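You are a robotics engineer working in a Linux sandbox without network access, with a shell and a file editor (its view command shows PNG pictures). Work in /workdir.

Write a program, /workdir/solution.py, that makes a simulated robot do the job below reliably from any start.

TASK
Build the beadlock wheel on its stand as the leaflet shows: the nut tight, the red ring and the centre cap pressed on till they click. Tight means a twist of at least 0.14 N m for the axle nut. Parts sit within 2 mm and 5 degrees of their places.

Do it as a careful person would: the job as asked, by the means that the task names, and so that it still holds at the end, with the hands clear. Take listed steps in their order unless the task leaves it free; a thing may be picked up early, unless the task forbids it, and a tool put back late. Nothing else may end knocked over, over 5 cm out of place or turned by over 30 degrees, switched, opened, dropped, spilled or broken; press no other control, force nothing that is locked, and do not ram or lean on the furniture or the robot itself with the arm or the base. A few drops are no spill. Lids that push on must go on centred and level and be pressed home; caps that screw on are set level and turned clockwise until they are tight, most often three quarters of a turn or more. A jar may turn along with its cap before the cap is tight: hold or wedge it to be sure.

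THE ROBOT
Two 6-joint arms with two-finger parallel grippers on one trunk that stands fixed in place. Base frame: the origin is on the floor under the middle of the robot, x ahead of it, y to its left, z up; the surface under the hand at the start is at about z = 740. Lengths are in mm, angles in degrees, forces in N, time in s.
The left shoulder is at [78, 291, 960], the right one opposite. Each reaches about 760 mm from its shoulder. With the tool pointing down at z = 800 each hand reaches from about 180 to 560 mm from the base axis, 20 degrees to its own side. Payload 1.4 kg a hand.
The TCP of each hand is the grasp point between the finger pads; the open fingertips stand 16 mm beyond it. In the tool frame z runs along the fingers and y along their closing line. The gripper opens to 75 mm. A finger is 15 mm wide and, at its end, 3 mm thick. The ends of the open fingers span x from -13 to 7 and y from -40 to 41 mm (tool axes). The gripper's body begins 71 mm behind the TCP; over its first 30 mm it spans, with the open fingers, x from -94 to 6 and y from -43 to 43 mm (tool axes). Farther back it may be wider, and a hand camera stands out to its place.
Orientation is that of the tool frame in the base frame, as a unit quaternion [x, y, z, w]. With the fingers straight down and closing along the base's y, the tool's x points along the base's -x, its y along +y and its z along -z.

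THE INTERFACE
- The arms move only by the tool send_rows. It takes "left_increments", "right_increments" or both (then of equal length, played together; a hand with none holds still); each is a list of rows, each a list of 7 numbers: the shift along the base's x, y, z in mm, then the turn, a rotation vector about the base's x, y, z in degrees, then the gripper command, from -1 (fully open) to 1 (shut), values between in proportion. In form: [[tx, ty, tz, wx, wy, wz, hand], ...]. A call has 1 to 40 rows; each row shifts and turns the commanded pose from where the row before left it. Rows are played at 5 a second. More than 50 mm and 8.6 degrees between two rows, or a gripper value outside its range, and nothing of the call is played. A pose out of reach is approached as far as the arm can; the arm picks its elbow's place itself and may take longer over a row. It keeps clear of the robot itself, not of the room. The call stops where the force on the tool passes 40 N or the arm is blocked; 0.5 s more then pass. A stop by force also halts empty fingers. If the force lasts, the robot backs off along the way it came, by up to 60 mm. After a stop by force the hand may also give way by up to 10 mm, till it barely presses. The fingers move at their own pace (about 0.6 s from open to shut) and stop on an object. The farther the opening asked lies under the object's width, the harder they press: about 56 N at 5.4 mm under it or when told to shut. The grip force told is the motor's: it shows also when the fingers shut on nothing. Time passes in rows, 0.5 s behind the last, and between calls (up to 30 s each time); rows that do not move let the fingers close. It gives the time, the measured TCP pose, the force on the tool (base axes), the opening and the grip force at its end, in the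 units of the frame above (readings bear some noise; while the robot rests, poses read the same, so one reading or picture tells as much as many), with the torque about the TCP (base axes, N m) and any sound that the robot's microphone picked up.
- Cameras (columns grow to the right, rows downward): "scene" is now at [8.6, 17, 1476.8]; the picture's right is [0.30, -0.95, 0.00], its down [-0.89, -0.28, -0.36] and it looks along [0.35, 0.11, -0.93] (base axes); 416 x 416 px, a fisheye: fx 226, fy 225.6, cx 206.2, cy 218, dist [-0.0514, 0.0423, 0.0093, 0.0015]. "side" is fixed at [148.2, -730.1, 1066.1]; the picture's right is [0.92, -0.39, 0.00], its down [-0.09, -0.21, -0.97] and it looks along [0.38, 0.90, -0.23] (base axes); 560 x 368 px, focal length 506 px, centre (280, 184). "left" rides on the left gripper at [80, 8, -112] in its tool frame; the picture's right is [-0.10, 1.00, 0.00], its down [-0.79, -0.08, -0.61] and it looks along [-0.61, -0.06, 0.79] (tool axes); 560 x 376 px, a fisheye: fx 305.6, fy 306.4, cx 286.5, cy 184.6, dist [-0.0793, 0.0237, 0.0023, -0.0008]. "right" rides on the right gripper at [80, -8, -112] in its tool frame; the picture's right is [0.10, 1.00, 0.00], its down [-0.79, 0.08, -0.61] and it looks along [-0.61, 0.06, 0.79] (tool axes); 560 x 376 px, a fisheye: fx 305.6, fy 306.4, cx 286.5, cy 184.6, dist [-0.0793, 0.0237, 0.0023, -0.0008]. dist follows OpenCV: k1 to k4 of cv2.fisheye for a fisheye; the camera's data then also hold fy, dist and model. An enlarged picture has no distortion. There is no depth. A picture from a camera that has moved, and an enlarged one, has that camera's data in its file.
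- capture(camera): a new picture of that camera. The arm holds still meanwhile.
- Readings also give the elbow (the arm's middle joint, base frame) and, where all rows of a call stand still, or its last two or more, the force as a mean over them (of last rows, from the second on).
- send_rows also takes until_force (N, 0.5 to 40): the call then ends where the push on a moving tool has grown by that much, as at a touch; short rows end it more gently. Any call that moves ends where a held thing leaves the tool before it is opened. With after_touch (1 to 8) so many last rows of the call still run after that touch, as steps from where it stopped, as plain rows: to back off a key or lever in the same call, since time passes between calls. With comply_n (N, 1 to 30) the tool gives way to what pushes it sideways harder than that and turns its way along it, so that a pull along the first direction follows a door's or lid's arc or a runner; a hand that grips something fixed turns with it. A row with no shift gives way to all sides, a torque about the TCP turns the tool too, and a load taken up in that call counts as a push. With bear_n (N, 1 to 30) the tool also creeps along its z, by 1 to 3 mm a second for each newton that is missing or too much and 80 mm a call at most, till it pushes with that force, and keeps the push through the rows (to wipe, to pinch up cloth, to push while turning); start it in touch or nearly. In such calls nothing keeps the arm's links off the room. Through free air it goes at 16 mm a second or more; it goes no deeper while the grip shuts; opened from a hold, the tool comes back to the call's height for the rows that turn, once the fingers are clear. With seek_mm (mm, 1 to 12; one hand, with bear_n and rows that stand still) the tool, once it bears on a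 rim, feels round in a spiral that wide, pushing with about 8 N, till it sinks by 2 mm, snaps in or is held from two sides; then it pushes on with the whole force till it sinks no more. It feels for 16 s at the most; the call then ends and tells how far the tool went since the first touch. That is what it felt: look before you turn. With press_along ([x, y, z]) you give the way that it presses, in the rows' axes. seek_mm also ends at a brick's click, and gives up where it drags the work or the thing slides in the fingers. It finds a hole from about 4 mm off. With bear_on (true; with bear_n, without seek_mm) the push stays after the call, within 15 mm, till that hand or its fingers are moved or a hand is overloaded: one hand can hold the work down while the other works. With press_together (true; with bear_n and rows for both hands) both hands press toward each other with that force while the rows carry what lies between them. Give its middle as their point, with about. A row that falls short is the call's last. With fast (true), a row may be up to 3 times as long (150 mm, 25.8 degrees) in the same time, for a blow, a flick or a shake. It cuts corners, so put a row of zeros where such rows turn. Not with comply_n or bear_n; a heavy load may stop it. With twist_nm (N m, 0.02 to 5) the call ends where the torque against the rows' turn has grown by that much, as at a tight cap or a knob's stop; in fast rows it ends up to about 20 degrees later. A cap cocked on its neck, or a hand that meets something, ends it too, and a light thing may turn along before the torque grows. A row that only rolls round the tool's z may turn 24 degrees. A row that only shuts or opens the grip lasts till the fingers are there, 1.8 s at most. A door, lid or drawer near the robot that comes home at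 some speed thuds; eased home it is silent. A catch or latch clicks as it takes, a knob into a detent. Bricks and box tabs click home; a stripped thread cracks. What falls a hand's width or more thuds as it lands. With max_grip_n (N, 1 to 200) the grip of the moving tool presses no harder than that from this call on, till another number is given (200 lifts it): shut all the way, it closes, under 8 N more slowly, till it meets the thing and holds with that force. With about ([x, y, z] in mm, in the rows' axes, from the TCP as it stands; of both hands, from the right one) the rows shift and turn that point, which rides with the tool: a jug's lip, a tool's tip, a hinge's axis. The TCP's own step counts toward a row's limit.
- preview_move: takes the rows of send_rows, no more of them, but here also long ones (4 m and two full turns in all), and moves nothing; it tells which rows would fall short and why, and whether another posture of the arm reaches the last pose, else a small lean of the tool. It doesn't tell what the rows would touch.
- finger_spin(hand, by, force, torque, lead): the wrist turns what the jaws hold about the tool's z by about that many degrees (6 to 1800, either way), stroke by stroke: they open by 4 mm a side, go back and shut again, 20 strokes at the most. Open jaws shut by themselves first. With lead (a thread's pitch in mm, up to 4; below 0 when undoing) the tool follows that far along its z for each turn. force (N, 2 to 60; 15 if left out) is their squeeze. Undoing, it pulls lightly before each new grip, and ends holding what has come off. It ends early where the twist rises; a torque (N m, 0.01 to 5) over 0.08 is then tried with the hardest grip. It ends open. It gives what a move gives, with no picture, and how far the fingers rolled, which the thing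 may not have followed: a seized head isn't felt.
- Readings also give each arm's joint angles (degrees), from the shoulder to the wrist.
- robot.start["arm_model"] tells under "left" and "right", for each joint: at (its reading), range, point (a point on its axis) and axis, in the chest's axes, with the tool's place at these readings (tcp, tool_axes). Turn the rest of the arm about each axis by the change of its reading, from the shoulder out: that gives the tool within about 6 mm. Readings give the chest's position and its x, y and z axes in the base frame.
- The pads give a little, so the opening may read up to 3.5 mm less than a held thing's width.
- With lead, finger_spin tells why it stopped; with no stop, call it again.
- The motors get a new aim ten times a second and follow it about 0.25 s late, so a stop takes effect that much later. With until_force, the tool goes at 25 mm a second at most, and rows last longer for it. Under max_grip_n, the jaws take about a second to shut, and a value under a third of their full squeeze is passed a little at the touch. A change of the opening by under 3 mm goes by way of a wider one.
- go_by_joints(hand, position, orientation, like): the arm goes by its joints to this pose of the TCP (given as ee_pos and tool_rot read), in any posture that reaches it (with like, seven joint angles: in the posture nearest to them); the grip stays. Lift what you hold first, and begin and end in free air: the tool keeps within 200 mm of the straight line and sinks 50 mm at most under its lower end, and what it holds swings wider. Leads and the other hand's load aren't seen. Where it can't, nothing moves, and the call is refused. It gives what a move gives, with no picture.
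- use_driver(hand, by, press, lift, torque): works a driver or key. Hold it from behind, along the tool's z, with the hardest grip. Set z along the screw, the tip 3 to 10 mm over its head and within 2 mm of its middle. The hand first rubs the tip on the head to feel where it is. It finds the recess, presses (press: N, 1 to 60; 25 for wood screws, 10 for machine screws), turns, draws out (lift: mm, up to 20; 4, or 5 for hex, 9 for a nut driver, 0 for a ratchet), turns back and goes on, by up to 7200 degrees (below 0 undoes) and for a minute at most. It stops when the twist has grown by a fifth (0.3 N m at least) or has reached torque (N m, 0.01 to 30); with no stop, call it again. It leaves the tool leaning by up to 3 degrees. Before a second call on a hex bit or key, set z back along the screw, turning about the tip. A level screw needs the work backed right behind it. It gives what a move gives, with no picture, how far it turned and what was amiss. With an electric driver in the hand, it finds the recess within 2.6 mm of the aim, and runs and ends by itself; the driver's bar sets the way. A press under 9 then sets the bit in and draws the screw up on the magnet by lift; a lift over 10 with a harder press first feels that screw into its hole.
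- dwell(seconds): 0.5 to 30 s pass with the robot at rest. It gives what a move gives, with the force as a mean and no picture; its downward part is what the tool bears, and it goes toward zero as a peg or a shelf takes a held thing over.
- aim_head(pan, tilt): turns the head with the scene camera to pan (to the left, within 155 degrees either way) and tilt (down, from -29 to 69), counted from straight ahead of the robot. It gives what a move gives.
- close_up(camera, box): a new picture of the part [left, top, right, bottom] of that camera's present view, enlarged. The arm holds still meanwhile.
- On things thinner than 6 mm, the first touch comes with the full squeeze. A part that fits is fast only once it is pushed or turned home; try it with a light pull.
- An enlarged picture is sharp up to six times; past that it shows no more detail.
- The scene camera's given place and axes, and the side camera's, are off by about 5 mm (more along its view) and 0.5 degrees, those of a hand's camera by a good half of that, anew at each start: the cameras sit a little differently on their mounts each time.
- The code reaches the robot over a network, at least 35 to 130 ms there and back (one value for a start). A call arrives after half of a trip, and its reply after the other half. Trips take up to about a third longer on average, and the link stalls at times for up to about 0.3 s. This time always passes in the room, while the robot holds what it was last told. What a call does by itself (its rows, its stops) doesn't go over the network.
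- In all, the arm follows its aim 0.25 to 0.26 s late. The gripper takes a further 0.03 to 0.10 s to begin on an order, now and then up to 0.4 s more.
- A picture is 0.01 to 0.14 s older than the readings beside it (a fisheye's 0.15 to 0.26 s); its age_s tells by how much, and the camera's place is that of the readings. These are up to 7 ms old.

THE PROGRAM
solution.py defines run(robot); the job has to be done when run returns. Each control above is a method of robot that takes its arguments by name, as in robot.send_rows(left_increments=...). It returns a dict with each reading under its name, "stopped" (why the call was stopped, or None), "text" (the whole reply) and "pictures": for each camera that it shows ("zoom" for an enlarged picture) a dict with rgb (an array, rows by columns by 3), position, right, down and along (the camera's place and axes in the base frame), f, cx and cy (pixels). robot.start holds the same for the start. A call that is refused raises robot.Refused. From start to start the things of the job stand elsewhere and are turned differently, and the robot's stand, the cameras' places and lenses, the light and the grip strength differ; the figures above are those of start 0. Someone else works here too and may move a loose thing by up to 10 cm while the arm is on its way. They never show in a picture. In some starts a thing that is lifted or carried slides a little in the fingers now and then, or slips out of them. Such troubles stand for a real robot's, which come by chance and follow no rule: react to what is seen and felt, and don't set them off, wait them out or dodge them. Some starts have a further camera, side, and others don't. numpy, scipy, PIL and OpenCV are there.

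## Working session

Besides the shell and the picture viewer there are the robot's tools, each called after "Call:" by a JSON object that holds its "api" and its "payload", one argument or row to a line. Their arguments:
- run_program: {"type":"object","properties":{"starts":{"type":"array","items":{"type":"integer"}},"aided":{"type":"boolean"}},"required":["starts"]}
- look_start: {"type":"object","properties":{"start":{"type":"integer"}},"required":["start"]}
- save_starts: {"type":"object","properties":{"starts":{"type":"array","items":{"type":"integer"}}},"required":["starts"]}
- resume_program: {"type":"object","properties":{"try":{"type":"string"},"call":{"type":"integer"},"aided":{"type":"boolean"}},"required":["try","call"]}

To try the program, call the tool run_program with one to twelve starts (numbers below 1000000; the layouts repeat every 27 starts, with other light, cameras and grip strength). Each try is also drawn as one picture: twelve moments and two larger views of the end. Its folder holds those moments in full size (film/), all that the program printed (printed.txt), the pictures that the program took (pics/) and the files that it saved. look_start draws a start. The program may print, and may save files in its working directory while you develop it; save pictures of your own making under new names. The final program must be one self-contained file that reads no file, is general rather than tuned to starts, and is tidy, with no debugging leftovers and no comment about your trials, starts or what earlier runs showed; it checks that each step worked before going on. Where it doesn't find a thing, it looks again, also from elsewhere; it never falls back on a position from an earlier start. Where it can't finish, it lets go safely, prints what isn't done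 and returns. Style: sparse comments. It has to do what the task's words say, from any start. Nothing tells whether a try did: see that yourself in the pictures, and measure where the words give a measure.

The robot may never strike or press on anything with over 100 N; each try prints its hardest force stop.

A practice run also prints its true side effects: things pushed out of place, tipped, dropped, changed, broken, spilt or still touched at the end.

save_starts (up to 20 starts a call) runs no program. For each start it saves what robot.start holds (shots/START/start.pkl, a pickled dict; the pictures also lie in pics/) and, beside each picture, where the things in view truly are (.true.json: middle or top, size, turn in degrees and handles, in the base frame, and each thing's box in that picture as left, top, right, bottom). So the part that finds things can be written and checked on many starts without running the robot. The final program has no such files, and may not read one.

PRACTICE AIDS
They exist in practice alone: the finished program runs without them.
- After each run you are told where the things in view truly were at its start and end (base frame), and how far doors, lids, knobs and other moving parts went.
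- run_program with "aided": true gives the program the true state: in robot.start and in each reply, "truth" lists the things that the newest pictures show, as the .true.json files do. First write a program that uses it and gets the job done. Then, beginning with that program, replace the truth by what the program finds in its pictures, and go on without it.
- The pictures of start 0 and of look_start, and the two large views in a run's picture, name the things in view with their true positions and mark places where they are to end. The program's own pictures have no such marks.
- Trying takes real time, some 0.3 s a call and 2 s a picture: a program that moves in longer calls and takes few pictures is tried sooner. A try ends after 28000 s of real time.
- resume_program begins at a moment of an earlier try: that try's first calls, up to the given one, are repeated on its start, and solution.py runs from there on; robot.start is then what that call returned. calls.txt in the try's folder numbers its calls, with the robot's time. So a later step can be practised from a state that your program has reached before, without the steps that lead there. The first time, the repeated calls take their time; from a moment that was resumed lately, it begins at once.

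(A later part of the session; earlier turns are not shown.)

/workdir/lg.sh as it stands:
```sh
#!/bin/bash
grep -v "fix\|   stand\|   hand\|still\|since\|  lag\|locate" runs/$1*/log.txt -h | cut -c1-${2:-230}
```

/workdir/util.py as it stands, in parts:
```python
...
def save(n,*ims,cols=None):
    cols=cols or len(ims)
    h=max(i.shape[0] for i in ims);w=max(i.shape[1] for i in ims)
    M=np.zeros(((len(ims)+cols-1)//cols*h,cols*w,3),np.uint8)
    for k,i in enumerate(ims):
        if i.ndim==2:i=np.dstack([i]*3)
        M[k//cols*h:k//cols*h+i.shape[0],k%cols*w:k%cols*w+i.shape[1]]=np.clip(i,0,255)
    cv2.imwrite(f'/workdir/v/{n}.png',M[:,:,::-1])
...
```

```bash
cd /workdir && awk '/===== nut/,0' runs/044_start179/log.txt | cut -c1-190 | sed -n 14,60p; ls runs/044_start179 | sort -n | tr '\n' ' ' | tail -c 900
```

```text
down [ 0.23 -0.39  0.68 -0.23  0.06 -0.3 ] [0.4 0.4 2.3]
gap 18.7 20 [-0.16 -0.24  0.44 -0.2   0.17 -0.29] [ 1.1  0.2 -0.5]
   fix [-0.49  0.07 -0.27  0.07  0.04 -0.  ] 1 [0.14 0.19 0.13]
   grip [ 0.36 -0.04 -0.   -0.   -0.24 -0.03] 0.56
   hand [ 0.17  0.05  0.08 -0.12  0.39  0.  ] 0.42 [ 0.34 -0.02  0.22  0.09  1.29 -0.04] 0.42
      since grip [ 0.01  0.09 -0.21  0.4   0.06  0.  ]
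   fix [ 0.04 -0.7   0.73  0.08  0.11 -0.27] 3 [0.2  0.18 0.14]
   hand [-0.12 -0.36  0.01 -0.32 -0.43  0.  ] 0.33 [-0.31 -0.54  0.04 -0.62 -1.4  -0.03] 0.37
      since grip [ 0.09 -0.29 -0.12  0.43  0.11 -0.  ]
   still [ 0.09  0.13  0.05 -0.    0.01  0.  ] 0.43 [ 1.07  0.08 -0.06 -0.   -0.02  0.02] 0.46
   stand [ 0.09  0.13  0.05 -0.    0.01  0.  ] 0.43 True
    lag [-0.22  0.24  0.    0.24 -0.06 -0.05] [ 1  1  1 -1  1  1]
   fix [-0.11  1.41 -0.07 -0.28 -0.04  0.27] 9 [0.19 0.17 0.14]
   hand [ 0.34 -0.28  0.27 -0.24 -0.26 -0.  ] 0.36 [ 0.1  -0.4   0.63 -1.1  -0.96 -0.08] 0.39
      since grip [ 0.21 -0.58 -0.93  0.75 -0.04  0.01]
   still [ 0.09  0.1   0.05 -0.    0.01  0.  ] 0.45 [ 1.01  0.12 -0.09 -0.   -0.02  0.06] 0.49
   stand [ 0.09  0.1   0.05 -0.    0.01  0.  ] 0.45 True
 rehearse [1.91 0.43 0.15] 0.65
    lag [-0.07  0.21  0.04  0.06 -0.18  0.02] [ 1  1  1 -1  1  1]
   fix [-0.3  -0.04 -0.11  0.04 -0.09  0.11] 1 [0.19 0.17 0.14]
   hand [ 0.17 -0.2   0.22 -0.27  0.22 -0.01] 0.38 [ 0.82 -0.45  0.48  0.09  3.05  0.03] 0.41
      since grip [ 0.22 -0.8  -1.31  0.92  0.26  0.  ]
   still [ 0.11  0.09  0.04 -0.    0.01 -0.  ] 0.45 [ 0.96  0.13 -0.08 -0.   -0.02  0.09] 0.49
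   stand [ 0.11  0.09  0.04 -0.    0.01 -0.  ] 0.45 True
 rehearse [0.73 0.56 0.84] 0.5
   fix [ 0.09 -0.3   0.23  0.03  0.1  -0.1 ] 1 [0.19 0.17 0.14]
   hand [-0.08  0.04 -0.03 -0.1   0.29 -0.  ] 0.44 [-0.15  0.11 -0.01 -0.65  0.07 -0.3 ] 0.43
      since grip [ 0.15 -0.77 -1.1   0.91  0.57 -0.01]
   still [ 0.05  0.12  0.03 -0.    0.01 -0.01] 0.45 [ 0.63  0.26 -0.02  0.01  0.01  0.66] 0.48
   stand [ 0.05  0.12  0.03 -0.    0.01 -0.01] 0.45 True
 try [-0.23  0.05 71.54] 0.87 [2.6 1.2 5.9] 
   fix [ 0.19 -0.13  0.02 -0.02  0.03  0.  ] 0 [0.19 0.16 0.14]
   hand [ 0.09  0.1   0.1  -0.1   0.25 -0.  ] 0.45 [-0.    0.18  0.24 -0.74  0.06 -0.26] 0.47
      since grip [ 0.08 -0.7  -1.27  0.91  0.83 -0.01]
   still [ 0.07  0.12  0.04 -0.    0.01 -0.  ] 0.45 [ 0.59  0.25 -0.03  0.01  0.01  0.64] 0.47
   stand [ 0.07  0.12  0.04 -0.    0.01 -0.  ] 0.45 True
 wiggle [-0.34 -0.23 71.3 ] 1.14 [2.2 2.3 6.2] 
   fix [ 0.37  0.49 -1.09  0.04 -0.08 -0.  ] 3 [0.21 0.18 0.14]
   still [ 0.06  0.03  0.03 -0.    0.01 -0.01] 0.34 [ 1.06  0.08  0.1  -0.01 -0.01  0.02] 0.37
   stand [ 0.06  0.03  0.03 -0.    0.01 -0.01] 0.34 True
on stack [[59.97 66.42 68.33 70.01 70.74 76.9  81.06]
 [ 0.18  0.11  0.1   0.13  0.12  0.11  0.09]]
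placed [-0.03 -0.21 59.97] 0.03 0.87 0.18
   fix [ 0.19  0.74  0.06 -0.14 -0.05  0.05] 1 [0.36 0.28 0.17]
look round [377.91 420.34 740.  ] None 0.0
look round [340.31 420.3  740.  ] [426.21 368.21 740.  ] 0.01
look round [470.31 421.44 740.  ] None 0.0
te.png 73_grip.png 74_held.png 75_held.png 76_stand.png 77_held.png 78_stand.png 79_held.png 80_stand.png 81_held.png 82_stand.png 83_held.png 84_stand.png 85_stand.png 86_placed.png 87_locate.png 88_locate.png 89_locate.png 90_locate.png 91_locate.png 92_grip.png 93_held.png 94_held.png 95_stand.png 96_held.png 97_stand.png 98_held.png 99_stand.png 100_held.png 101_stand.png 102_held.png 103_stand.png 104_held.png 105_stand.png 106_stand.png 107_placed.png 108_locate.png 109_locate.png 110_locate.png 111_grip.png 112_held.png 113_held.png 114_stand.png 115_held.png 116_stand.png 117_held.png 118_stand.png 119_held.png 120_stand.png 121_held.png 122_stand.png 123_stand.png 124_placed.png 125_stand.png 126_placed.png 127_stand.png 128_placed.png 129_stand.png 130_placed.png 131_stand.png 132_placed.png 133_stand.png 134_placed.png 135_stand.png 136_placed.png 137_stand.png 138_placed.png 
```

```bash
cd /workdir && for f in runs/0[34]*/log.txt; do echo "$(basename $(dirname $f)) $(awk '/===== nut/,/^placed/' $f | grep -E '^ (try|wiggle|deeper)|^placed|^felt' | sed -E 's/^ *([a-z])[a-z]* \[ *([-0-9.]+) +([-0-9.]+) +([-0-9.]+) *\] ?([-0-9.]*).*/\1(\2,\3,\4)/' | tr '\n' ' ' | cut -c1-200)"; done | grep "("
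```

```text
030_start2 t(-0.34,-0.43,67.63) p(0.33,-0.52,66.65) 
032_start32 t(-0.38,-0.12,67.29) p(0.34,-0.04,67.54) 
032_start40 t(-0.39,-0.02,67.5) p(0.37,0.11,66.81) 
034_start35 t(-0.6,-0.8,67.95) p(-0.2,0.21,66.88) 
034_start44 t(0.54,-0.11,66.85) p(0.45,0.3,67.35) 
034_start47 t(-0.49,0.08,67.11) p(-0.4,0.28,66.72) 
035_start54 t(-0.52,-0.65,67.51) p(-0.07,0.22,66.99) 
035_start59 t(-0.39,0.02,67.6) p(-0.05,0.3,65.44) 
035_start63 t(0.23,-0.04,72.38) w(-0.04,-1.42,67.98) p(0.13,0.35,67.53) 
035_start64 t(-0.7,-0.17,67.45) p(0.27,-0.46,66.86) 
035_start66 t(0.76,0.94,70.34) p(0.25,0.06,66.95) 
035_start69 t(0.87,-0.26,70.76) p(0.14,0.17,66.78) 
035_start72 t(-0.05,0.26,66.74) p(0.23,0.3,66.72) 
035_start76 t(-0.24,-0.45,67.48) p(0.15,0.61,66.73) 
035_start77 t(-0.74,0.37,67.03) p(0.14,0.6,66.93) 
035_start78 t(-0.78,-0.33,67.4) p(0.37,-0.24,67.09) 
035_start79 t(-0.12,-0.09,67.37) p(0.13,0.33,67.49) 
035_start80 t(-0.35,-0.13,67.29) p(0.29,0.3,66.46) 
041_start108 t(-0.61,-0.27,67.51) p(-0.1,0.4,67.36) 
041_start109 t(0.7,-0.42,70.76) p(-0.05,0.3,67.02) 
041_start110 t(-0.03,-0.15,67.12) p(0.32,-0.33,66.47) 
041_start111 t(-0.23,0.65,67.56) p(0.69,0.01,66.95) 
041_start112 t(-0.46,0.13,67.34) p(0.26,0.16,67.5) 
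041_start114 t(-0.35,-0.13,67.47) p(0.41,0.24,67.05) 
041_start115 t(-0.17,-0.08,67.26) p(0.23,0.27,67.15) 
041_start119 t(-0.26,-0.06,67.15) p(0.25,0.24,66.92) 
041_start122 t(0.39,-0.76,67.5) p(0.58,-0.13,66.63) 
041_start124 t(-0.48,-0.04,67.45) p(0.27,0.43,66.79) 
041_start127 t(-0.02,-0.99,67.49) p(0.16,0.35,67.32) 
041_start129 t(-0.28,-0.03,67.31) p(0.24,0.21,66.9) 
042_start137 t(-0.15,0.16,67.19) p(0.69,-0.19,65.82) 
042_start138 t(-0.33,-0.47,67.36) p(0.09,-0.62,67.19) 
042_start140 t(-0.11,0.02,67.16) p(0.25,0.45,67.59) 
042_start145 t(-0.29,-0.17,67.37) p(0.22,-0.31,66.96) 
042_start149 t(-0.37,-0.29,67.71) p(-0.14,0.65,67.54) 
042_start153 t(0.08,-0.37,67.) p(0.28,0.03,66.98) 
042_start156 t(-0.14,0.44,67.02) p(0.14,0.6,67.01) 
042_start159 t(-0.21,0.21,67.15) p(0.18,-0.12,67.07) 
042_start164 t(-0.33,-0.68,71.94) w(0.14,-0.05,67.43) p(0.12,0.32,67.25) 
042_start165 t(-0.37,0.33,67.65) p(0.41,-0.31,66.76) 
044_start143 t(-0.67,-0.41,69.97) p(-0.12,0.23,66.8) 
044_start152 t(-0.28,0.55,70.34) p(0.58,0.53,66.39) 
044_start170 t(-0.28,-0.01,67.2) p(-0.09,0.45,67.1) 
044_start179 t(-0.23,0.05,71.54) w(-0.34,-0.23,71.3) p(-0.03,-0.21,59.97) 
044_start180 t(-0.76,-0.55,68.93) p(0.19,0.37,66.93) 
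044_start184 t(-0.14,-0.64,67.63) p(0.07,0.64,66.42) 
044_start187 t(0.51,0.16,67.02) p(0.58,0.31,67.) 
044_start194 t(-0.24,-0.19,67.11) p(0.43,0.12,66.8) 
044_start5004 t(-0.91,1.38,73.56) w(-0.92,2.39,73.73) t(0.46,-1.41,71.88) w(-0.05,-1.83,67.92) p(-0.01,0.28,67.58) 
044_start5005 t(-0.,-0.48,66.85) p(0.11,-0.36,66.8) 
044_start5007 t(0.87,0.18,67.18) p(0.45,0.14,66.85) 
044_start5019 t(0.05,-0.47,67.03) p(0.04,-0.31,67.07) 
```

```bash
cd /workdir && for s in 180 184 187 194; do echo "== $s"; ./lg.sh 044_start$s 110 | grep -B4 -A3 "MISHAP" | cut -c1-110; done; grep -c "^pull" runs/04*/log.txt | grep -v ":0"; for P in "red ring" "cap" "tyre"; do echo "## $P"; for f in runs/04[124]*/log.txt; do echo -n "$(awk "/===== $P/,/^placed/" $f | grep -E '^ (try|wiggle|deeper)|^press ' | sed -E 's/^ *([a-z])[a-z]* \[ *([-0-9.]+) +([-0-9.]+) +([-0-9.]+) *\] ?([-0-9.]*).*/\1\4/; s/^press ([0-9]+).*/P\1/' | tr '\n' ' ' | cut -c1-90)| "; done; echo; done
```

```text
== 180
stroke 63.62 18.9 [-9.4  4.1  2.8] [ 0.01 -0.01  0.07] [-0.11  2.8  -1.12  1.75 -0.94 -0.89]
stroke 63.34 19.0 [-8.   2.8  2.8] [0.02 0.02 0.13] [-0.11  2.38 -0.16  1.03 -0.92 -0.9 ]
stroke 63.06 18.8 [-8.   3.6  2. ] [0.03 0.   0.07] [-0.09  2.52 -1.02  1.65 -1.14 -0.87]
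  nut [ 0.73 -0.4  63.83] 0.17
MISHAP Trouble('the nut is not seen on the axle')
RECOVER [560.52  43.13 740.24] 30.0
on stack [[61.63 61.74 65.37 70.86 72.97 77.72 80.15]
 [ 0.54  0.53  0.26  0.1   0.11  0.12  0.12]]
== 184
above [ 1.11 -1.27  1.33  0.25  0.01 -0.06] 2.15
down [ 0.63 -0.1   1.44  0.   -0.32 -0.26] [-6.5 -2.6  5.2]
gap 41.7 43 [ 0.96 -0.81  0.45  0.   -0.23 -0.29] [ 2.3  2.6 -0.8]
   grip [ 1.19 -0.27  0.81  0.19  0.87 -0.  ] 0.5
MISHAP Slipped('a part slipped out of the right hand')
RECOVER [648.93 -36.82 838.26] 0.0
look round [648.93 -36.82 740.  ] [609.55 -41.61 740.  ] 0.58
plan 5.79 right [-49.79  40.  ]
== 187
down [ 0.86  0.64 -0.27  0.35 -0.16  0.29] [ 1.3 -0.3  5.3]
gap 54.9 56 [ 0.11  1.73 -1.65  0.16 -0.08  0.34] [2.9 2.1 1.3]
   grip [ 0.19  0.23  0.   -0.   -0.23  0.  ] 0.76
STOPPED stopped in row 5 (right hand): the held thing left the tool; the commanded pose is now the measured on
MISHAP Slipped('a part slipped out of the right hand')
RECOVER [ 553.33 -122.02  777.65] 0.0
look round [ 553.33 -122.02  740.  ] [ 541.24 -100.21  740.  ] 0.76
plan 12.1 right [-37.47  30.  ]
== 194
plan 6.33 left [-6.21 30.  ]
WEAK FIX 2.83
WEAK FIX 2.78
look round [508.04 241.61 740.  ] [507.73 241.62 740.  ] 0.48
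MISHAP Trouble('the hub could not be taken')
RECOVER [507.95 241.78 740.  ] 74.3
plan 7.05 left [-64.79  30.  ]
WEAK FIX 2.62
--
WEAK FIX 2.51
look round [709.74 255.63 740.  ] [699.02 198.25 740.  ] 0.14
look round [708.3   71.79 740.  ] [725.59  19.75 740.  ] 0.38
plan inf None [None None]
MISHAP NoGrip('neither arm can take the hub')
RECOVER [724.65  21.18 740.  ] 75.0
WEAK FIX 1.93
look round [724.65  21.18 740.  ] [734.51   0.33 740.  ] 0.24
--
 rehearse [-1.61 -2.14  0.01] 0.78
 rehearse [-0.29 -4.88 -0.79] 0.42
 rehearse [-0.92  1.27  4.86] 0.25
 try [-0.85  1.43 63.22] 0.4 [-1.2 -0.8  8.8] 
MISHAP StandLost('the stand is not where it was')
RECOVER [560.03  41.08 803.9 ] 42.4
find stand [-3.09 -2.93 -0.   -0.   -0.    0.43] 0.52
plan 8.51 left [-68.61  30.  ]
runs/040_start54/log.txt:4
## red ring
t65.79 P4 | t65.15 P4 | t65.19 P4 | | t64.6 P4 | t64.84 P4 | | t65.32 P4 | | | t65.82 P4 | | | t66.01 w65.13 | t66.03 w64.65 | | t64.46 P4 | | | t65.56 P4 | t65.01 P4 | t65.56 P4 | | | | t64.32 P4 | | | | | t64.71 P4 | | | | t65.34 P4 | | 
## cap
t74.49 P4 P9 | t74.17 P4 P9 | t74.49 P4 P9 | t74.52 P4 P9 | t74.42 P4 P9 | t73.8 P4 P9 | t74.05 P4 P9 | t74.44 P4 P9 | t74.27 P4 P9 | t74.71 P4 P9 | t74.73 P4 P9 | t74.33 P4 P9 | t74.54 P4 P9 | t74.67 P4 P9 | t73.96 P4 P9 | | t74.4 P4 P9 | t74.46 P4 P9 | | t74.29 P4 P9 | t74.57 P4 P9 | t74.21 P4 P9 | t74.44 P4 P9 | t75.04 P4 P9 | t73.85 P4 P9 P14 | t74.73 P4 P9 | t74.15 P4 P9 P14 | | t73.93 P4 P9 | t73.54 P4 P9 | t74.2 P4 P9 P14 | t74.03 P4 P9 | t77.7 w74.78 P4 P9 | t73.75 P4 P9 | t74.07 P4 P9 | t74.3 P4 P9 | 
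## tyre
t19.1 | t19.62 | t21.26 | t19.71 | t19.33 | t22.07 w21.82 | t18.84 | t22.23 w19.41 | t24.72 w24.12 t24.74 w24.46 t23.6 w23.75 t23. w23.06 t23.34 w23.28 t19.57 | t22.04 w19.81 | t22.26 w20.58 | t19.22 | t18.92 | t20.39 | t19.31 | | t18.76 | t24.08 w23.45 t20.12 | | t20.06 | t23.12 w22.99 t22.13 w21.69 | t19.68 | t19.8 | t23.29 w23.08 t23.7 w23.53 t23.17 w22.87 t23.17 w22.93 t24.98 w24.5 t23.58 w23.3 t24.91 w2| t23.91 w23.81 t25.69 w25.18 t25.52 w25.28 t24.12 w23.95 t24.63 w24.53 t24.33 w24.22 t25.59| t21.62 | t22.17 w19.76 | t21.64 | t19.83 | t22.53 w20.28 | t22.57 w19.06 | t19.26 | t22.3 w20.08 | t22.61 w19.99 | t23.19 w23.03 t23.05 w22.82 t23.07 w22.94 t19.71 | t22.67 w20.17 | 
```

```bash
cd /workdir && python3 -c "
from util import *
fs=['119_held','121_held','122_stand','124_placed']
save('a',*[cv2.resize(cv2.imread(f'runs/044_start179/{f}.png')[:,:,::-1],(500,500)) for f in fs[1:]],cols=3)"
```

```text
(no output)
```

View /workdir/v/a.png

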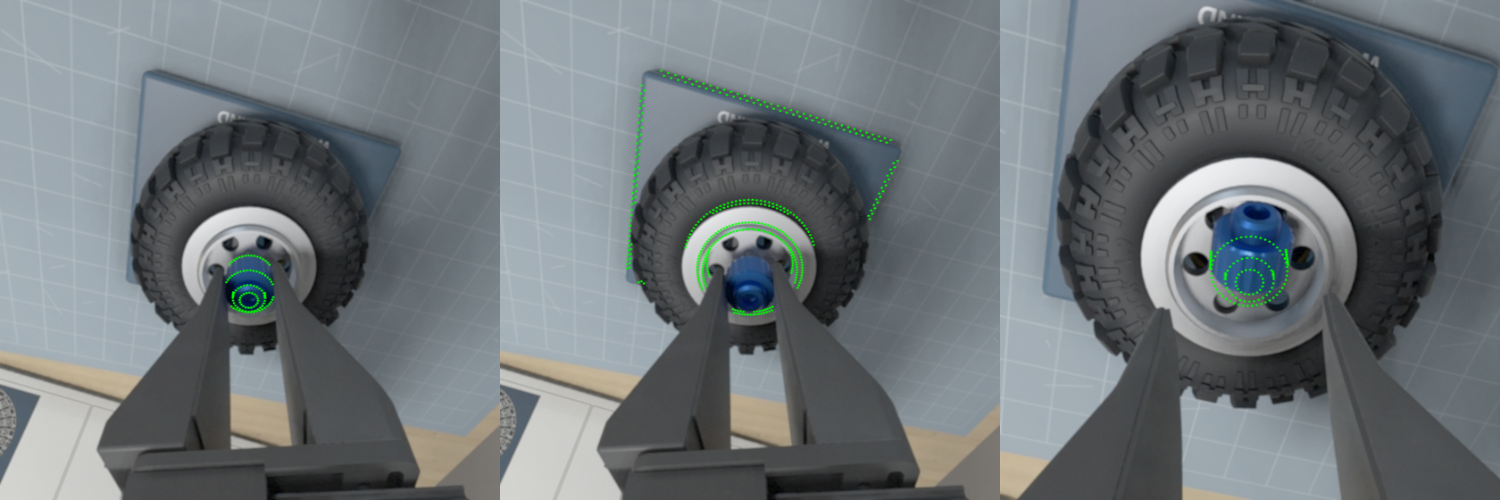

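```bash
cd /workdir && grep -c "WEAK" runs/04[124]*/log.txt | grep -v ":0"; grep -c "False$" runs/04[24]*/log.txt | tr '\n' ' '; echo; cut -c1-140 runs/044_start194/log.txt | sed -n '1p;9,48p'; python3 -c "
from util import *
fs=sorted(glob.glob('runs/044_start194/[0-9]*_*.png'),key=lambda f:int(os.path.basename(f).split('_')[0]))
print([os.path.basename(f) for f in fs[:12]])
st=[f for f in fs if 'stand' in f]
save('a',*[cv2.resize(cv2.imread(f)[:,:,::-1],(376,376)) for f in fs[:4]+st[:40:10]],cols=4)"
```

```text
runs/041_start110/log.txt:4
runs/041_start129/log.txt:1
runs/042_start156/log.txt:3
runs/044_start187/log.txt:5
runs/044_start194/log.txt:34
runs/042_start137/log.txt:4 runs/042_start138/log.txt:6 runs/042_start140/log.txt:43 runs/042_start143/log.txt:0 runs/042_start145/log.txt:21 runs/042_start149/log.txt:1 runs/042_start152/log.txt:0 runs/042_start153/log.txt:27 runs/042_start156/log.txt:0 runs/042_start159/log.txt:2 runs/042_start164/log.txt:0 runs/042_start165/log.txt:9 runs/044_start143/log.txt:1 runs/044_start152/log.txt:4 runs/044_start170/log.txt:1 runs/044_start179/log.txt:2 runs/044_start180/log.txt:1 runs/044_start184/log.txt:7 runs/044_start187/log.txt:5 runs/044_start194/log.txt:30 runs/044_start5004/log.txt:1 runs/044_start5005/log.txt:3 runs/044_start5007/log.txt:0 runs/044_start5019/log.txt:2 
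survey -45.0 [552.52  44.72 740.  ] -45.45 0.57
    [502.84 241.71 740.  ] 0.42
fingers [0.94 1.57 4.17] 0.89
anchor [ 6.56  1.04 -8.92  2.29  1.75  0.4 ] [-5.2  -0.97 -0.  ] -45.94 0.42
fingers [ 2.22 -3.41 -0.84] 0.92
anchor [ 6.04  5.97  2.09 -3.33  2.38 -3.94] [ 5.67 -5.7   0.  ] -45.44 0.54
===== hub 0.0 ('sim 41 real 145 cpu 22', {'send_rows': (7, 25), 'aim_head': (1, 1), 'capture': (1, 2), 'close_up': (14, 28)})
plan 7.08 left [-6.45 30.  ]
   fix [ 0.97  8.04  5.44 -2.56 -0.42 -1.44] 95 [0.31 0.4  0.45]
   fix [ 1.27  7.66  5.66 -2.44 -0.38 -1.45] 95 [0.17 0.19 0.27]
WEAK FIX 2.79
   locate [503.35 238.15 740.  ] 56.22 0.29 True
   fix [-1.99  8.02  4.76 -2.54 -0.49 -0.51] 64 [0.76 0.58 0.63]
   fix [-1.56  7.58  5.39 -2.41 -0.31 -0.6 ] 66 [0.39 0.24 0.29]
   fix [ -4.31 -21.53  -8.4   23.84  -9.54  11.51] 7810 [0.86 0.87 0.62]
WEAK FIX 2.79
look round [502.84 241.71 740.  ] [507.42 240.68 740.  ] 0.48
   locate [507.66 240.85 740.  ] 52.99 0.31 True
plan 6.32 left [-7.01 30.  ]
   fix [ 1.1   7.33  5.69 -2.33 -0.44 -1.3 ] 67 [0.34 0.43 0.44]
   fix [ 1.23  6.95  5.99 -2.21 -0.39 -1.28] 66 [0.18 0.19 0.26]
WEAK FIX 2.83
   locate [503.07 238.29 740.  ] 51.84 0.29 True
   fix [-1.69  7.86  5.72 -2.5  -0.37 -0.52] 59 [0.83 0.64 0.67]
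   fix [-1.54  7.47  5.89 -2.44 -0.3  -0.54] 63 [0.39 0.23 0.28]
   fix [  6.7  -32.49   8.44  22.02  -8.64  11.55] 5994 [1.   0.89 0.68]
WEAK FIX 2.75
look round [507.66 240.85 740.  ] [507.36 240.66 740.  ] 0.47
   locate [507.45 240.66 740.  ] 53.51 0.31 True
plan 6.34 left [-6.49 30.  ]
   fix [ 1.27  7.43  6.07 -2.5  -0.26 -1.38] 75 [0.29 0.38 0.42]
   fix [ 1.59  7.14  6.48 -2.38 -0.17 -1.38] 75 [0.17 0.19 0.25]
WEAK FIX 2.83
   locate [503.42 238.22 740.  ] 116.22 0.27 True
   fix [-1.58  7.74  5.74 -2.52 -0.44 -0.41] 59 [0.74 0.57 0.66]
   fix [-1.48  7.49  5.91 -2.48 -0.4  -0.45] 62 [0.37 0.22 0.28]
   fix [  5.53 -33.83  -4.75  23.6   -9.76  11.21] 6637 [0.9  0.85 0.58]
WEAK FIX 2.76
look round [507.45 240.66 740.  ] [506.61 240.62 740.  ] 0.47
   locate [507.13 240.78 740.  ] -5.34 0.31 True
plan 6.36 left [-5.34 30.  ]
['01_locate.png', '02_locate.png', '03_locate.png', '04_locate.png', '05_locate.png', '06_locate.png', '07_locate.png', '08_locate.png', '09_locate.png', '10_locate.png', '11_locate.png', '12_locate.png']
```

View /workdir/v/a.png

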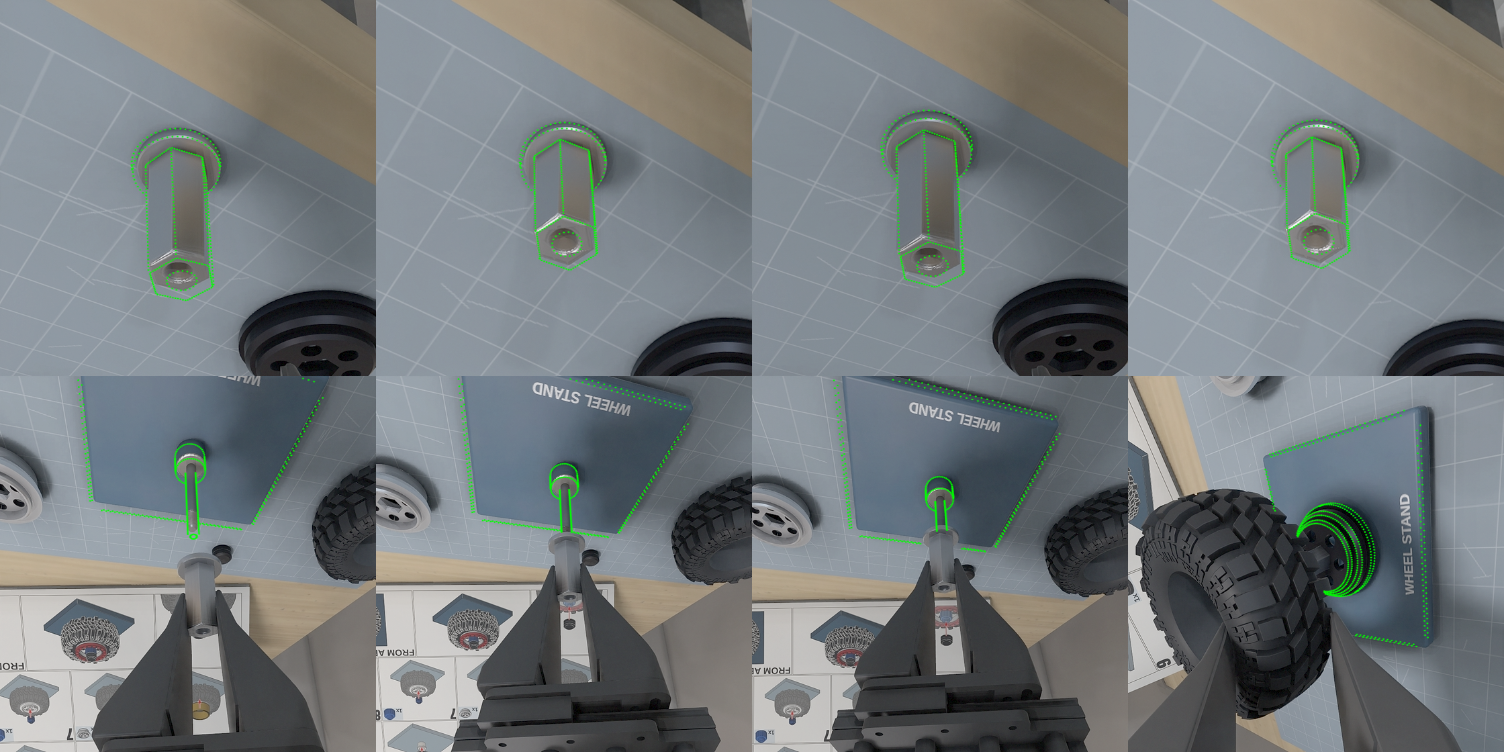

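```bash
cd /workdir && for f in runs/035*/log.txt runs/04[124]*/log.txt; do echo "$(basename $(dirname $f)) anchors $(grep '^anchor' $f | awk '{printf "%s ",$NF}') n=$(grep -c '  fix' $f) rej: $(grep '  fix' $f | sed -E 's/.*\] ([0-9]+) \[.*/\1/' | awk '$1>30{printf "%s@%d ",$1,NR}' | cut -c1-110)"; done | awk '{print}' | cut -c1-170
```

```text
035_start54 anchors 0.6 0.58  n=105 rej: 38@62 40@63 
035_start59 anchors 0.52 0.46  n=70 rej: 512@6 473@13 523@14 761@30 738@31 55@32 918@60 
035_start63 anchors 0.62 0.51  n=85 rej: 2629@19 281@50 1853@68 1629@69 1550@70 
035_start64 anchors 0.62 0.61  n=94 rej: 124@15 49@24 223@25 51@26 547@27 55@28 53@29 43@30 143@31 51@32 199@43 
035_start66 anchors 0.68 0.6  n=95 rej: 137@32 
035_start69 anchors 0.58 0.62  n=93 rej: 215@22 974@26 38@31 32@32 
035_start72 anchors 0.66 0.62  n=82 rej: 226@21 32@58 
035_start76 anchors 0.56 0.63  n=97 rej: 236@25 105@47 121@49 49@72 704@80 1133@82 919@86 
035_start77 anchors 0.64 0.52  n=87 rej: 266@2 56@9 94@10 694@12 127@25 1201@36 874@37 544@38 604@39 138@40 165@46 124@47 88@48 58@49 192@61 526@62 119
035_start78 anchors 0.6 0.67  n=94 rej: 1366@22 1861@24 1557@26 877@28 36@72 51@78 
035_start79 anchors 0.22 0.63 0.69  n=101 rej: 2741@1 2724@2 2539@3 2060@4 6938@6 5889@7 2735@8 2901@9 66@32 172@34 46@82 
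035_start80 anchors 0.49 0.51  n=87 rej: 512@22 
041_start108 anchors 0.63 0.55  n=78 rej: 632@26 464@27 1161@43 
041_start109 anchors 0.53 0.66  n=84 rej: 185@26 241@27 
041_start110 anchors 0.63 0.55  n=104 rej: 45@23 79@27 83@28 125@29 67@30 67@31 70@32 73@34 74@35 77@36 31@41 1804@47 1222@48 
041_start111 anchors 0.65 0.53  n=101 rej: 368@1 753@37 
041_start112 anchors 0.55 0.6  n=82 rej: 
041_start114 anchors 0.21 0.29 0.5 0.46  n=92 rej: 206@3 163@18 
041_start115 anchors 0.61 0.49  n=76 rej: 46@55 40@56 
041_start119 anchors 0.5 0.63  n=89 rej: 
041_start122 anchors 0.5 0.63  n=118 rej: 170@28 
041_start124 anchors 0.62 0.49  n=83 rej: 45@5 99@11 74@13 41@15 347@31 51@33 942@43 
041_start127 anchors 0.57 0.48  n=84 rej: 108@21 172@44 118@45 114@47 35@50 64@62 40@63 
041_start129 anchors 0.57 0.49  n=75 rej: 263@17 35@20 145@21 356@23 200@29 126@67 
042_start137 anchors 0.69 0.62  n=91 rej: 290@24 141@26 1200@28 950@30 
042_start138 anchors 0.62 0.49  n=80 rej: 623@26 891@27 1811@28 870@29 990@30 172@31 
042_start140 anchors 0.65 0.53  n=70 rej: 1492@10 72@12 32@13 127@14 52@16 32@17 223@63 
042_start143 anchors 0.57 0.73  n=1 rej: 
042_start145 anchors 0.61 0.6  n=84 rej: 66@18 36@20 239@31 200@35 185@36 
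042_start149 anchors 0.58 0.68  n=88 rej: 175@2 131@31 
042_start152 anchors 0.51  n=0 rej: 
042_start153 anchors 0.66 0.55  n=66 rej: 43@53 32@59 
042_start156 anchors 0.66 0.62  n=85 rej: 77@77 190@78 184@80 
042_start159 anchors 0.68 0.6  n=85 rej: 34@1 162@22 137@24 149@26 153@38 1194@48 
042_start164 anchors 0.57 0.52  n=91 rej: 34@24 33@25 261@26 
042_start165 anchors 0.52 0.49  n=128 rej: 309@21 169@23 247@25 142@38 218@58 384@62 33@111 
044_start143 anchors 0.58 0.73  n=124 rej: 31@87 
044_start152 anchors 0.56 0.59  n=100 rej: 41@25 56@84 
044_start170 anchors 0.58 0.7  n=90 rej: 35@71 
044_start179 anchors 0.51 0.33 0.59  n=147 rej: 48@27 
044_start180 anchors 0.64 0.61  n=86 rej: 83@64 
044_start184 anchors 0.53 0.54  n=99 rej: 235@39 92@40 126@41 478@56 38@77 
044_start187 anchors 0.58 0.61  n=95 rej: 1543@21 462@25 320@26 183@30 31@79 
044_start194 anchors 0.42 0.54  n=209 rej: 95@1 95@2 64@3 66@4 7810@5 67@6 66@7 59@8 63@9 5994@10 75@11 75@12 59@13 62@14 6637@15 70@16 71@17 58@18 62@19
044_start5004 anchors 0.49 0.46  n=100 rej: 
044_start5005 anchors 0.58 0.56  n=90 rej: 81@14 125@22 192@28 181@30 
044_start5007 anchors 0.71 0.62  n=98 rej: 
044_start5019 anchors 0.59 0.61  n=86 rej: 547@56 
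```

```bash
cd /workdir; ls; cat build.sh final.sh; wc -l *.py | tail -80
```

```text
D.pkl
H.pkl
__pycache__
arm.py
arm_old.txt
base.py
bench.py
bench_042.txt
build.sh
dev.py
dev0.py
devdata.py
e1.py
e10.py
e11.py
e12.py
e13.py
e14.py
e15.py
e16.py
e17.py
e18.py
e19.py
e2.py
e3.py
e4.py
e5.py
e6.py
e7.py
e8.py
e9.py
ehelp.py
final.sh
grid.py
job.py
job_029.txt
job_035.txt
job_042.txt
job_old.txt
lay.py
lay2.py
lg.sh
mock.py
model.py
mont.py
parts.py
pics
plan.py
resume.py
runs
shots
sight.py
solution.py
start0
t1.py
t10.py
t11.py
t12.py
t13.py
t14.py
t15.py
t16.py
t17.py
t18.py
t19.py
t2.py
t20.py
t21.py
t22.out
t22.py
t23.py
t24.py
t25.py
t26.py
t27.py
t28.py
t3.py
t30.py
t31.py
t32.py
t33.py
t34.py
t35.py
t36.py
t37.py
t38.py
t39.py
t4.py
t40.py
t41.py
t42.py
t43.py
t44.py
t45.py
t46.py
t47.py
t5.py
t6.py
t7.py
t8.py
t9.py
util.py
v
#!/bin/bash
cd /workdir; cat base.py grid.py model.py parts.py sight.py arm.py plan.py bench.py "$@" > solution.py; python3 -m py_compile solution.py
#!/bin/bash
# builds the final solution.py: the sources without the logging calls
cd /workdir; cat base.py grid.py model.py parts.py sight.py arm.py plan.py bench.py job.py | grep -vE '^\s*(note|show|dump)\(' | sed 's/Job(timed(robot))/Job(robot)/' > solution.py
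python3 -m py_compile solution.py; grep -nE 'note\(|show\(|dump\(|timed' solution.py; wc solution.py
    23 e1.py
    59 e10.py
    17 e11.py
    23 e12.py
    21 e13.py
    58 e14.py
    20 e15.py
    26 e16.py
    25 e17.py
    15 e18.py
    13 e19.py
    35 e2.py
    28 e3.py
    13 e4.py
    29 e5.py
    55 e6.py
    32 e7.py
    30 e8.py
    14 e9.py
    20 ehelp.py
    92 grid.py
   588 job.py
     9 lay.py
    18 lay2.py
   118 mock.py
   272 model.py
    13 mont.py
    42 parts.py
   184 plan.py
    16 resume.py
    60 sight.py
  1939 solution.py
    14 t1.py
    33 t10.py
    17 t11.py
    15 t12.py
    31 t13.py
    21 t14.py
    18 t15.py
     8 t16.py
    16 t17.py
    13 t18.py
    10 t19.py
    13 t2.py
     7 t20.py
    13 t21.py
    20 t22.py
    16 t23.py
     9 t24.py
     7 t25.py
    11 t26.py
     8 t27.py
    18 t28.py
    43 t3.py
    10 t30.py
    24 t31.py
     6 t32.py
     8 t33.py
     3 t34.py
     9 t35.py
    12 t36.py
    12 t37.py
    15 t38.py
     8 t39.py
    17 t4.py
    19 t40.py
    16 t41.py
    20 t42.py
    12 t43.py
    11 t44.py
    11 t45.py
    30 t46.py
    22 t47.py
    20 t5.py
    40 t6.py
    28 t7.py
    16 t8.py
    21 t9.py
    48 util.py
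  5442 total
```

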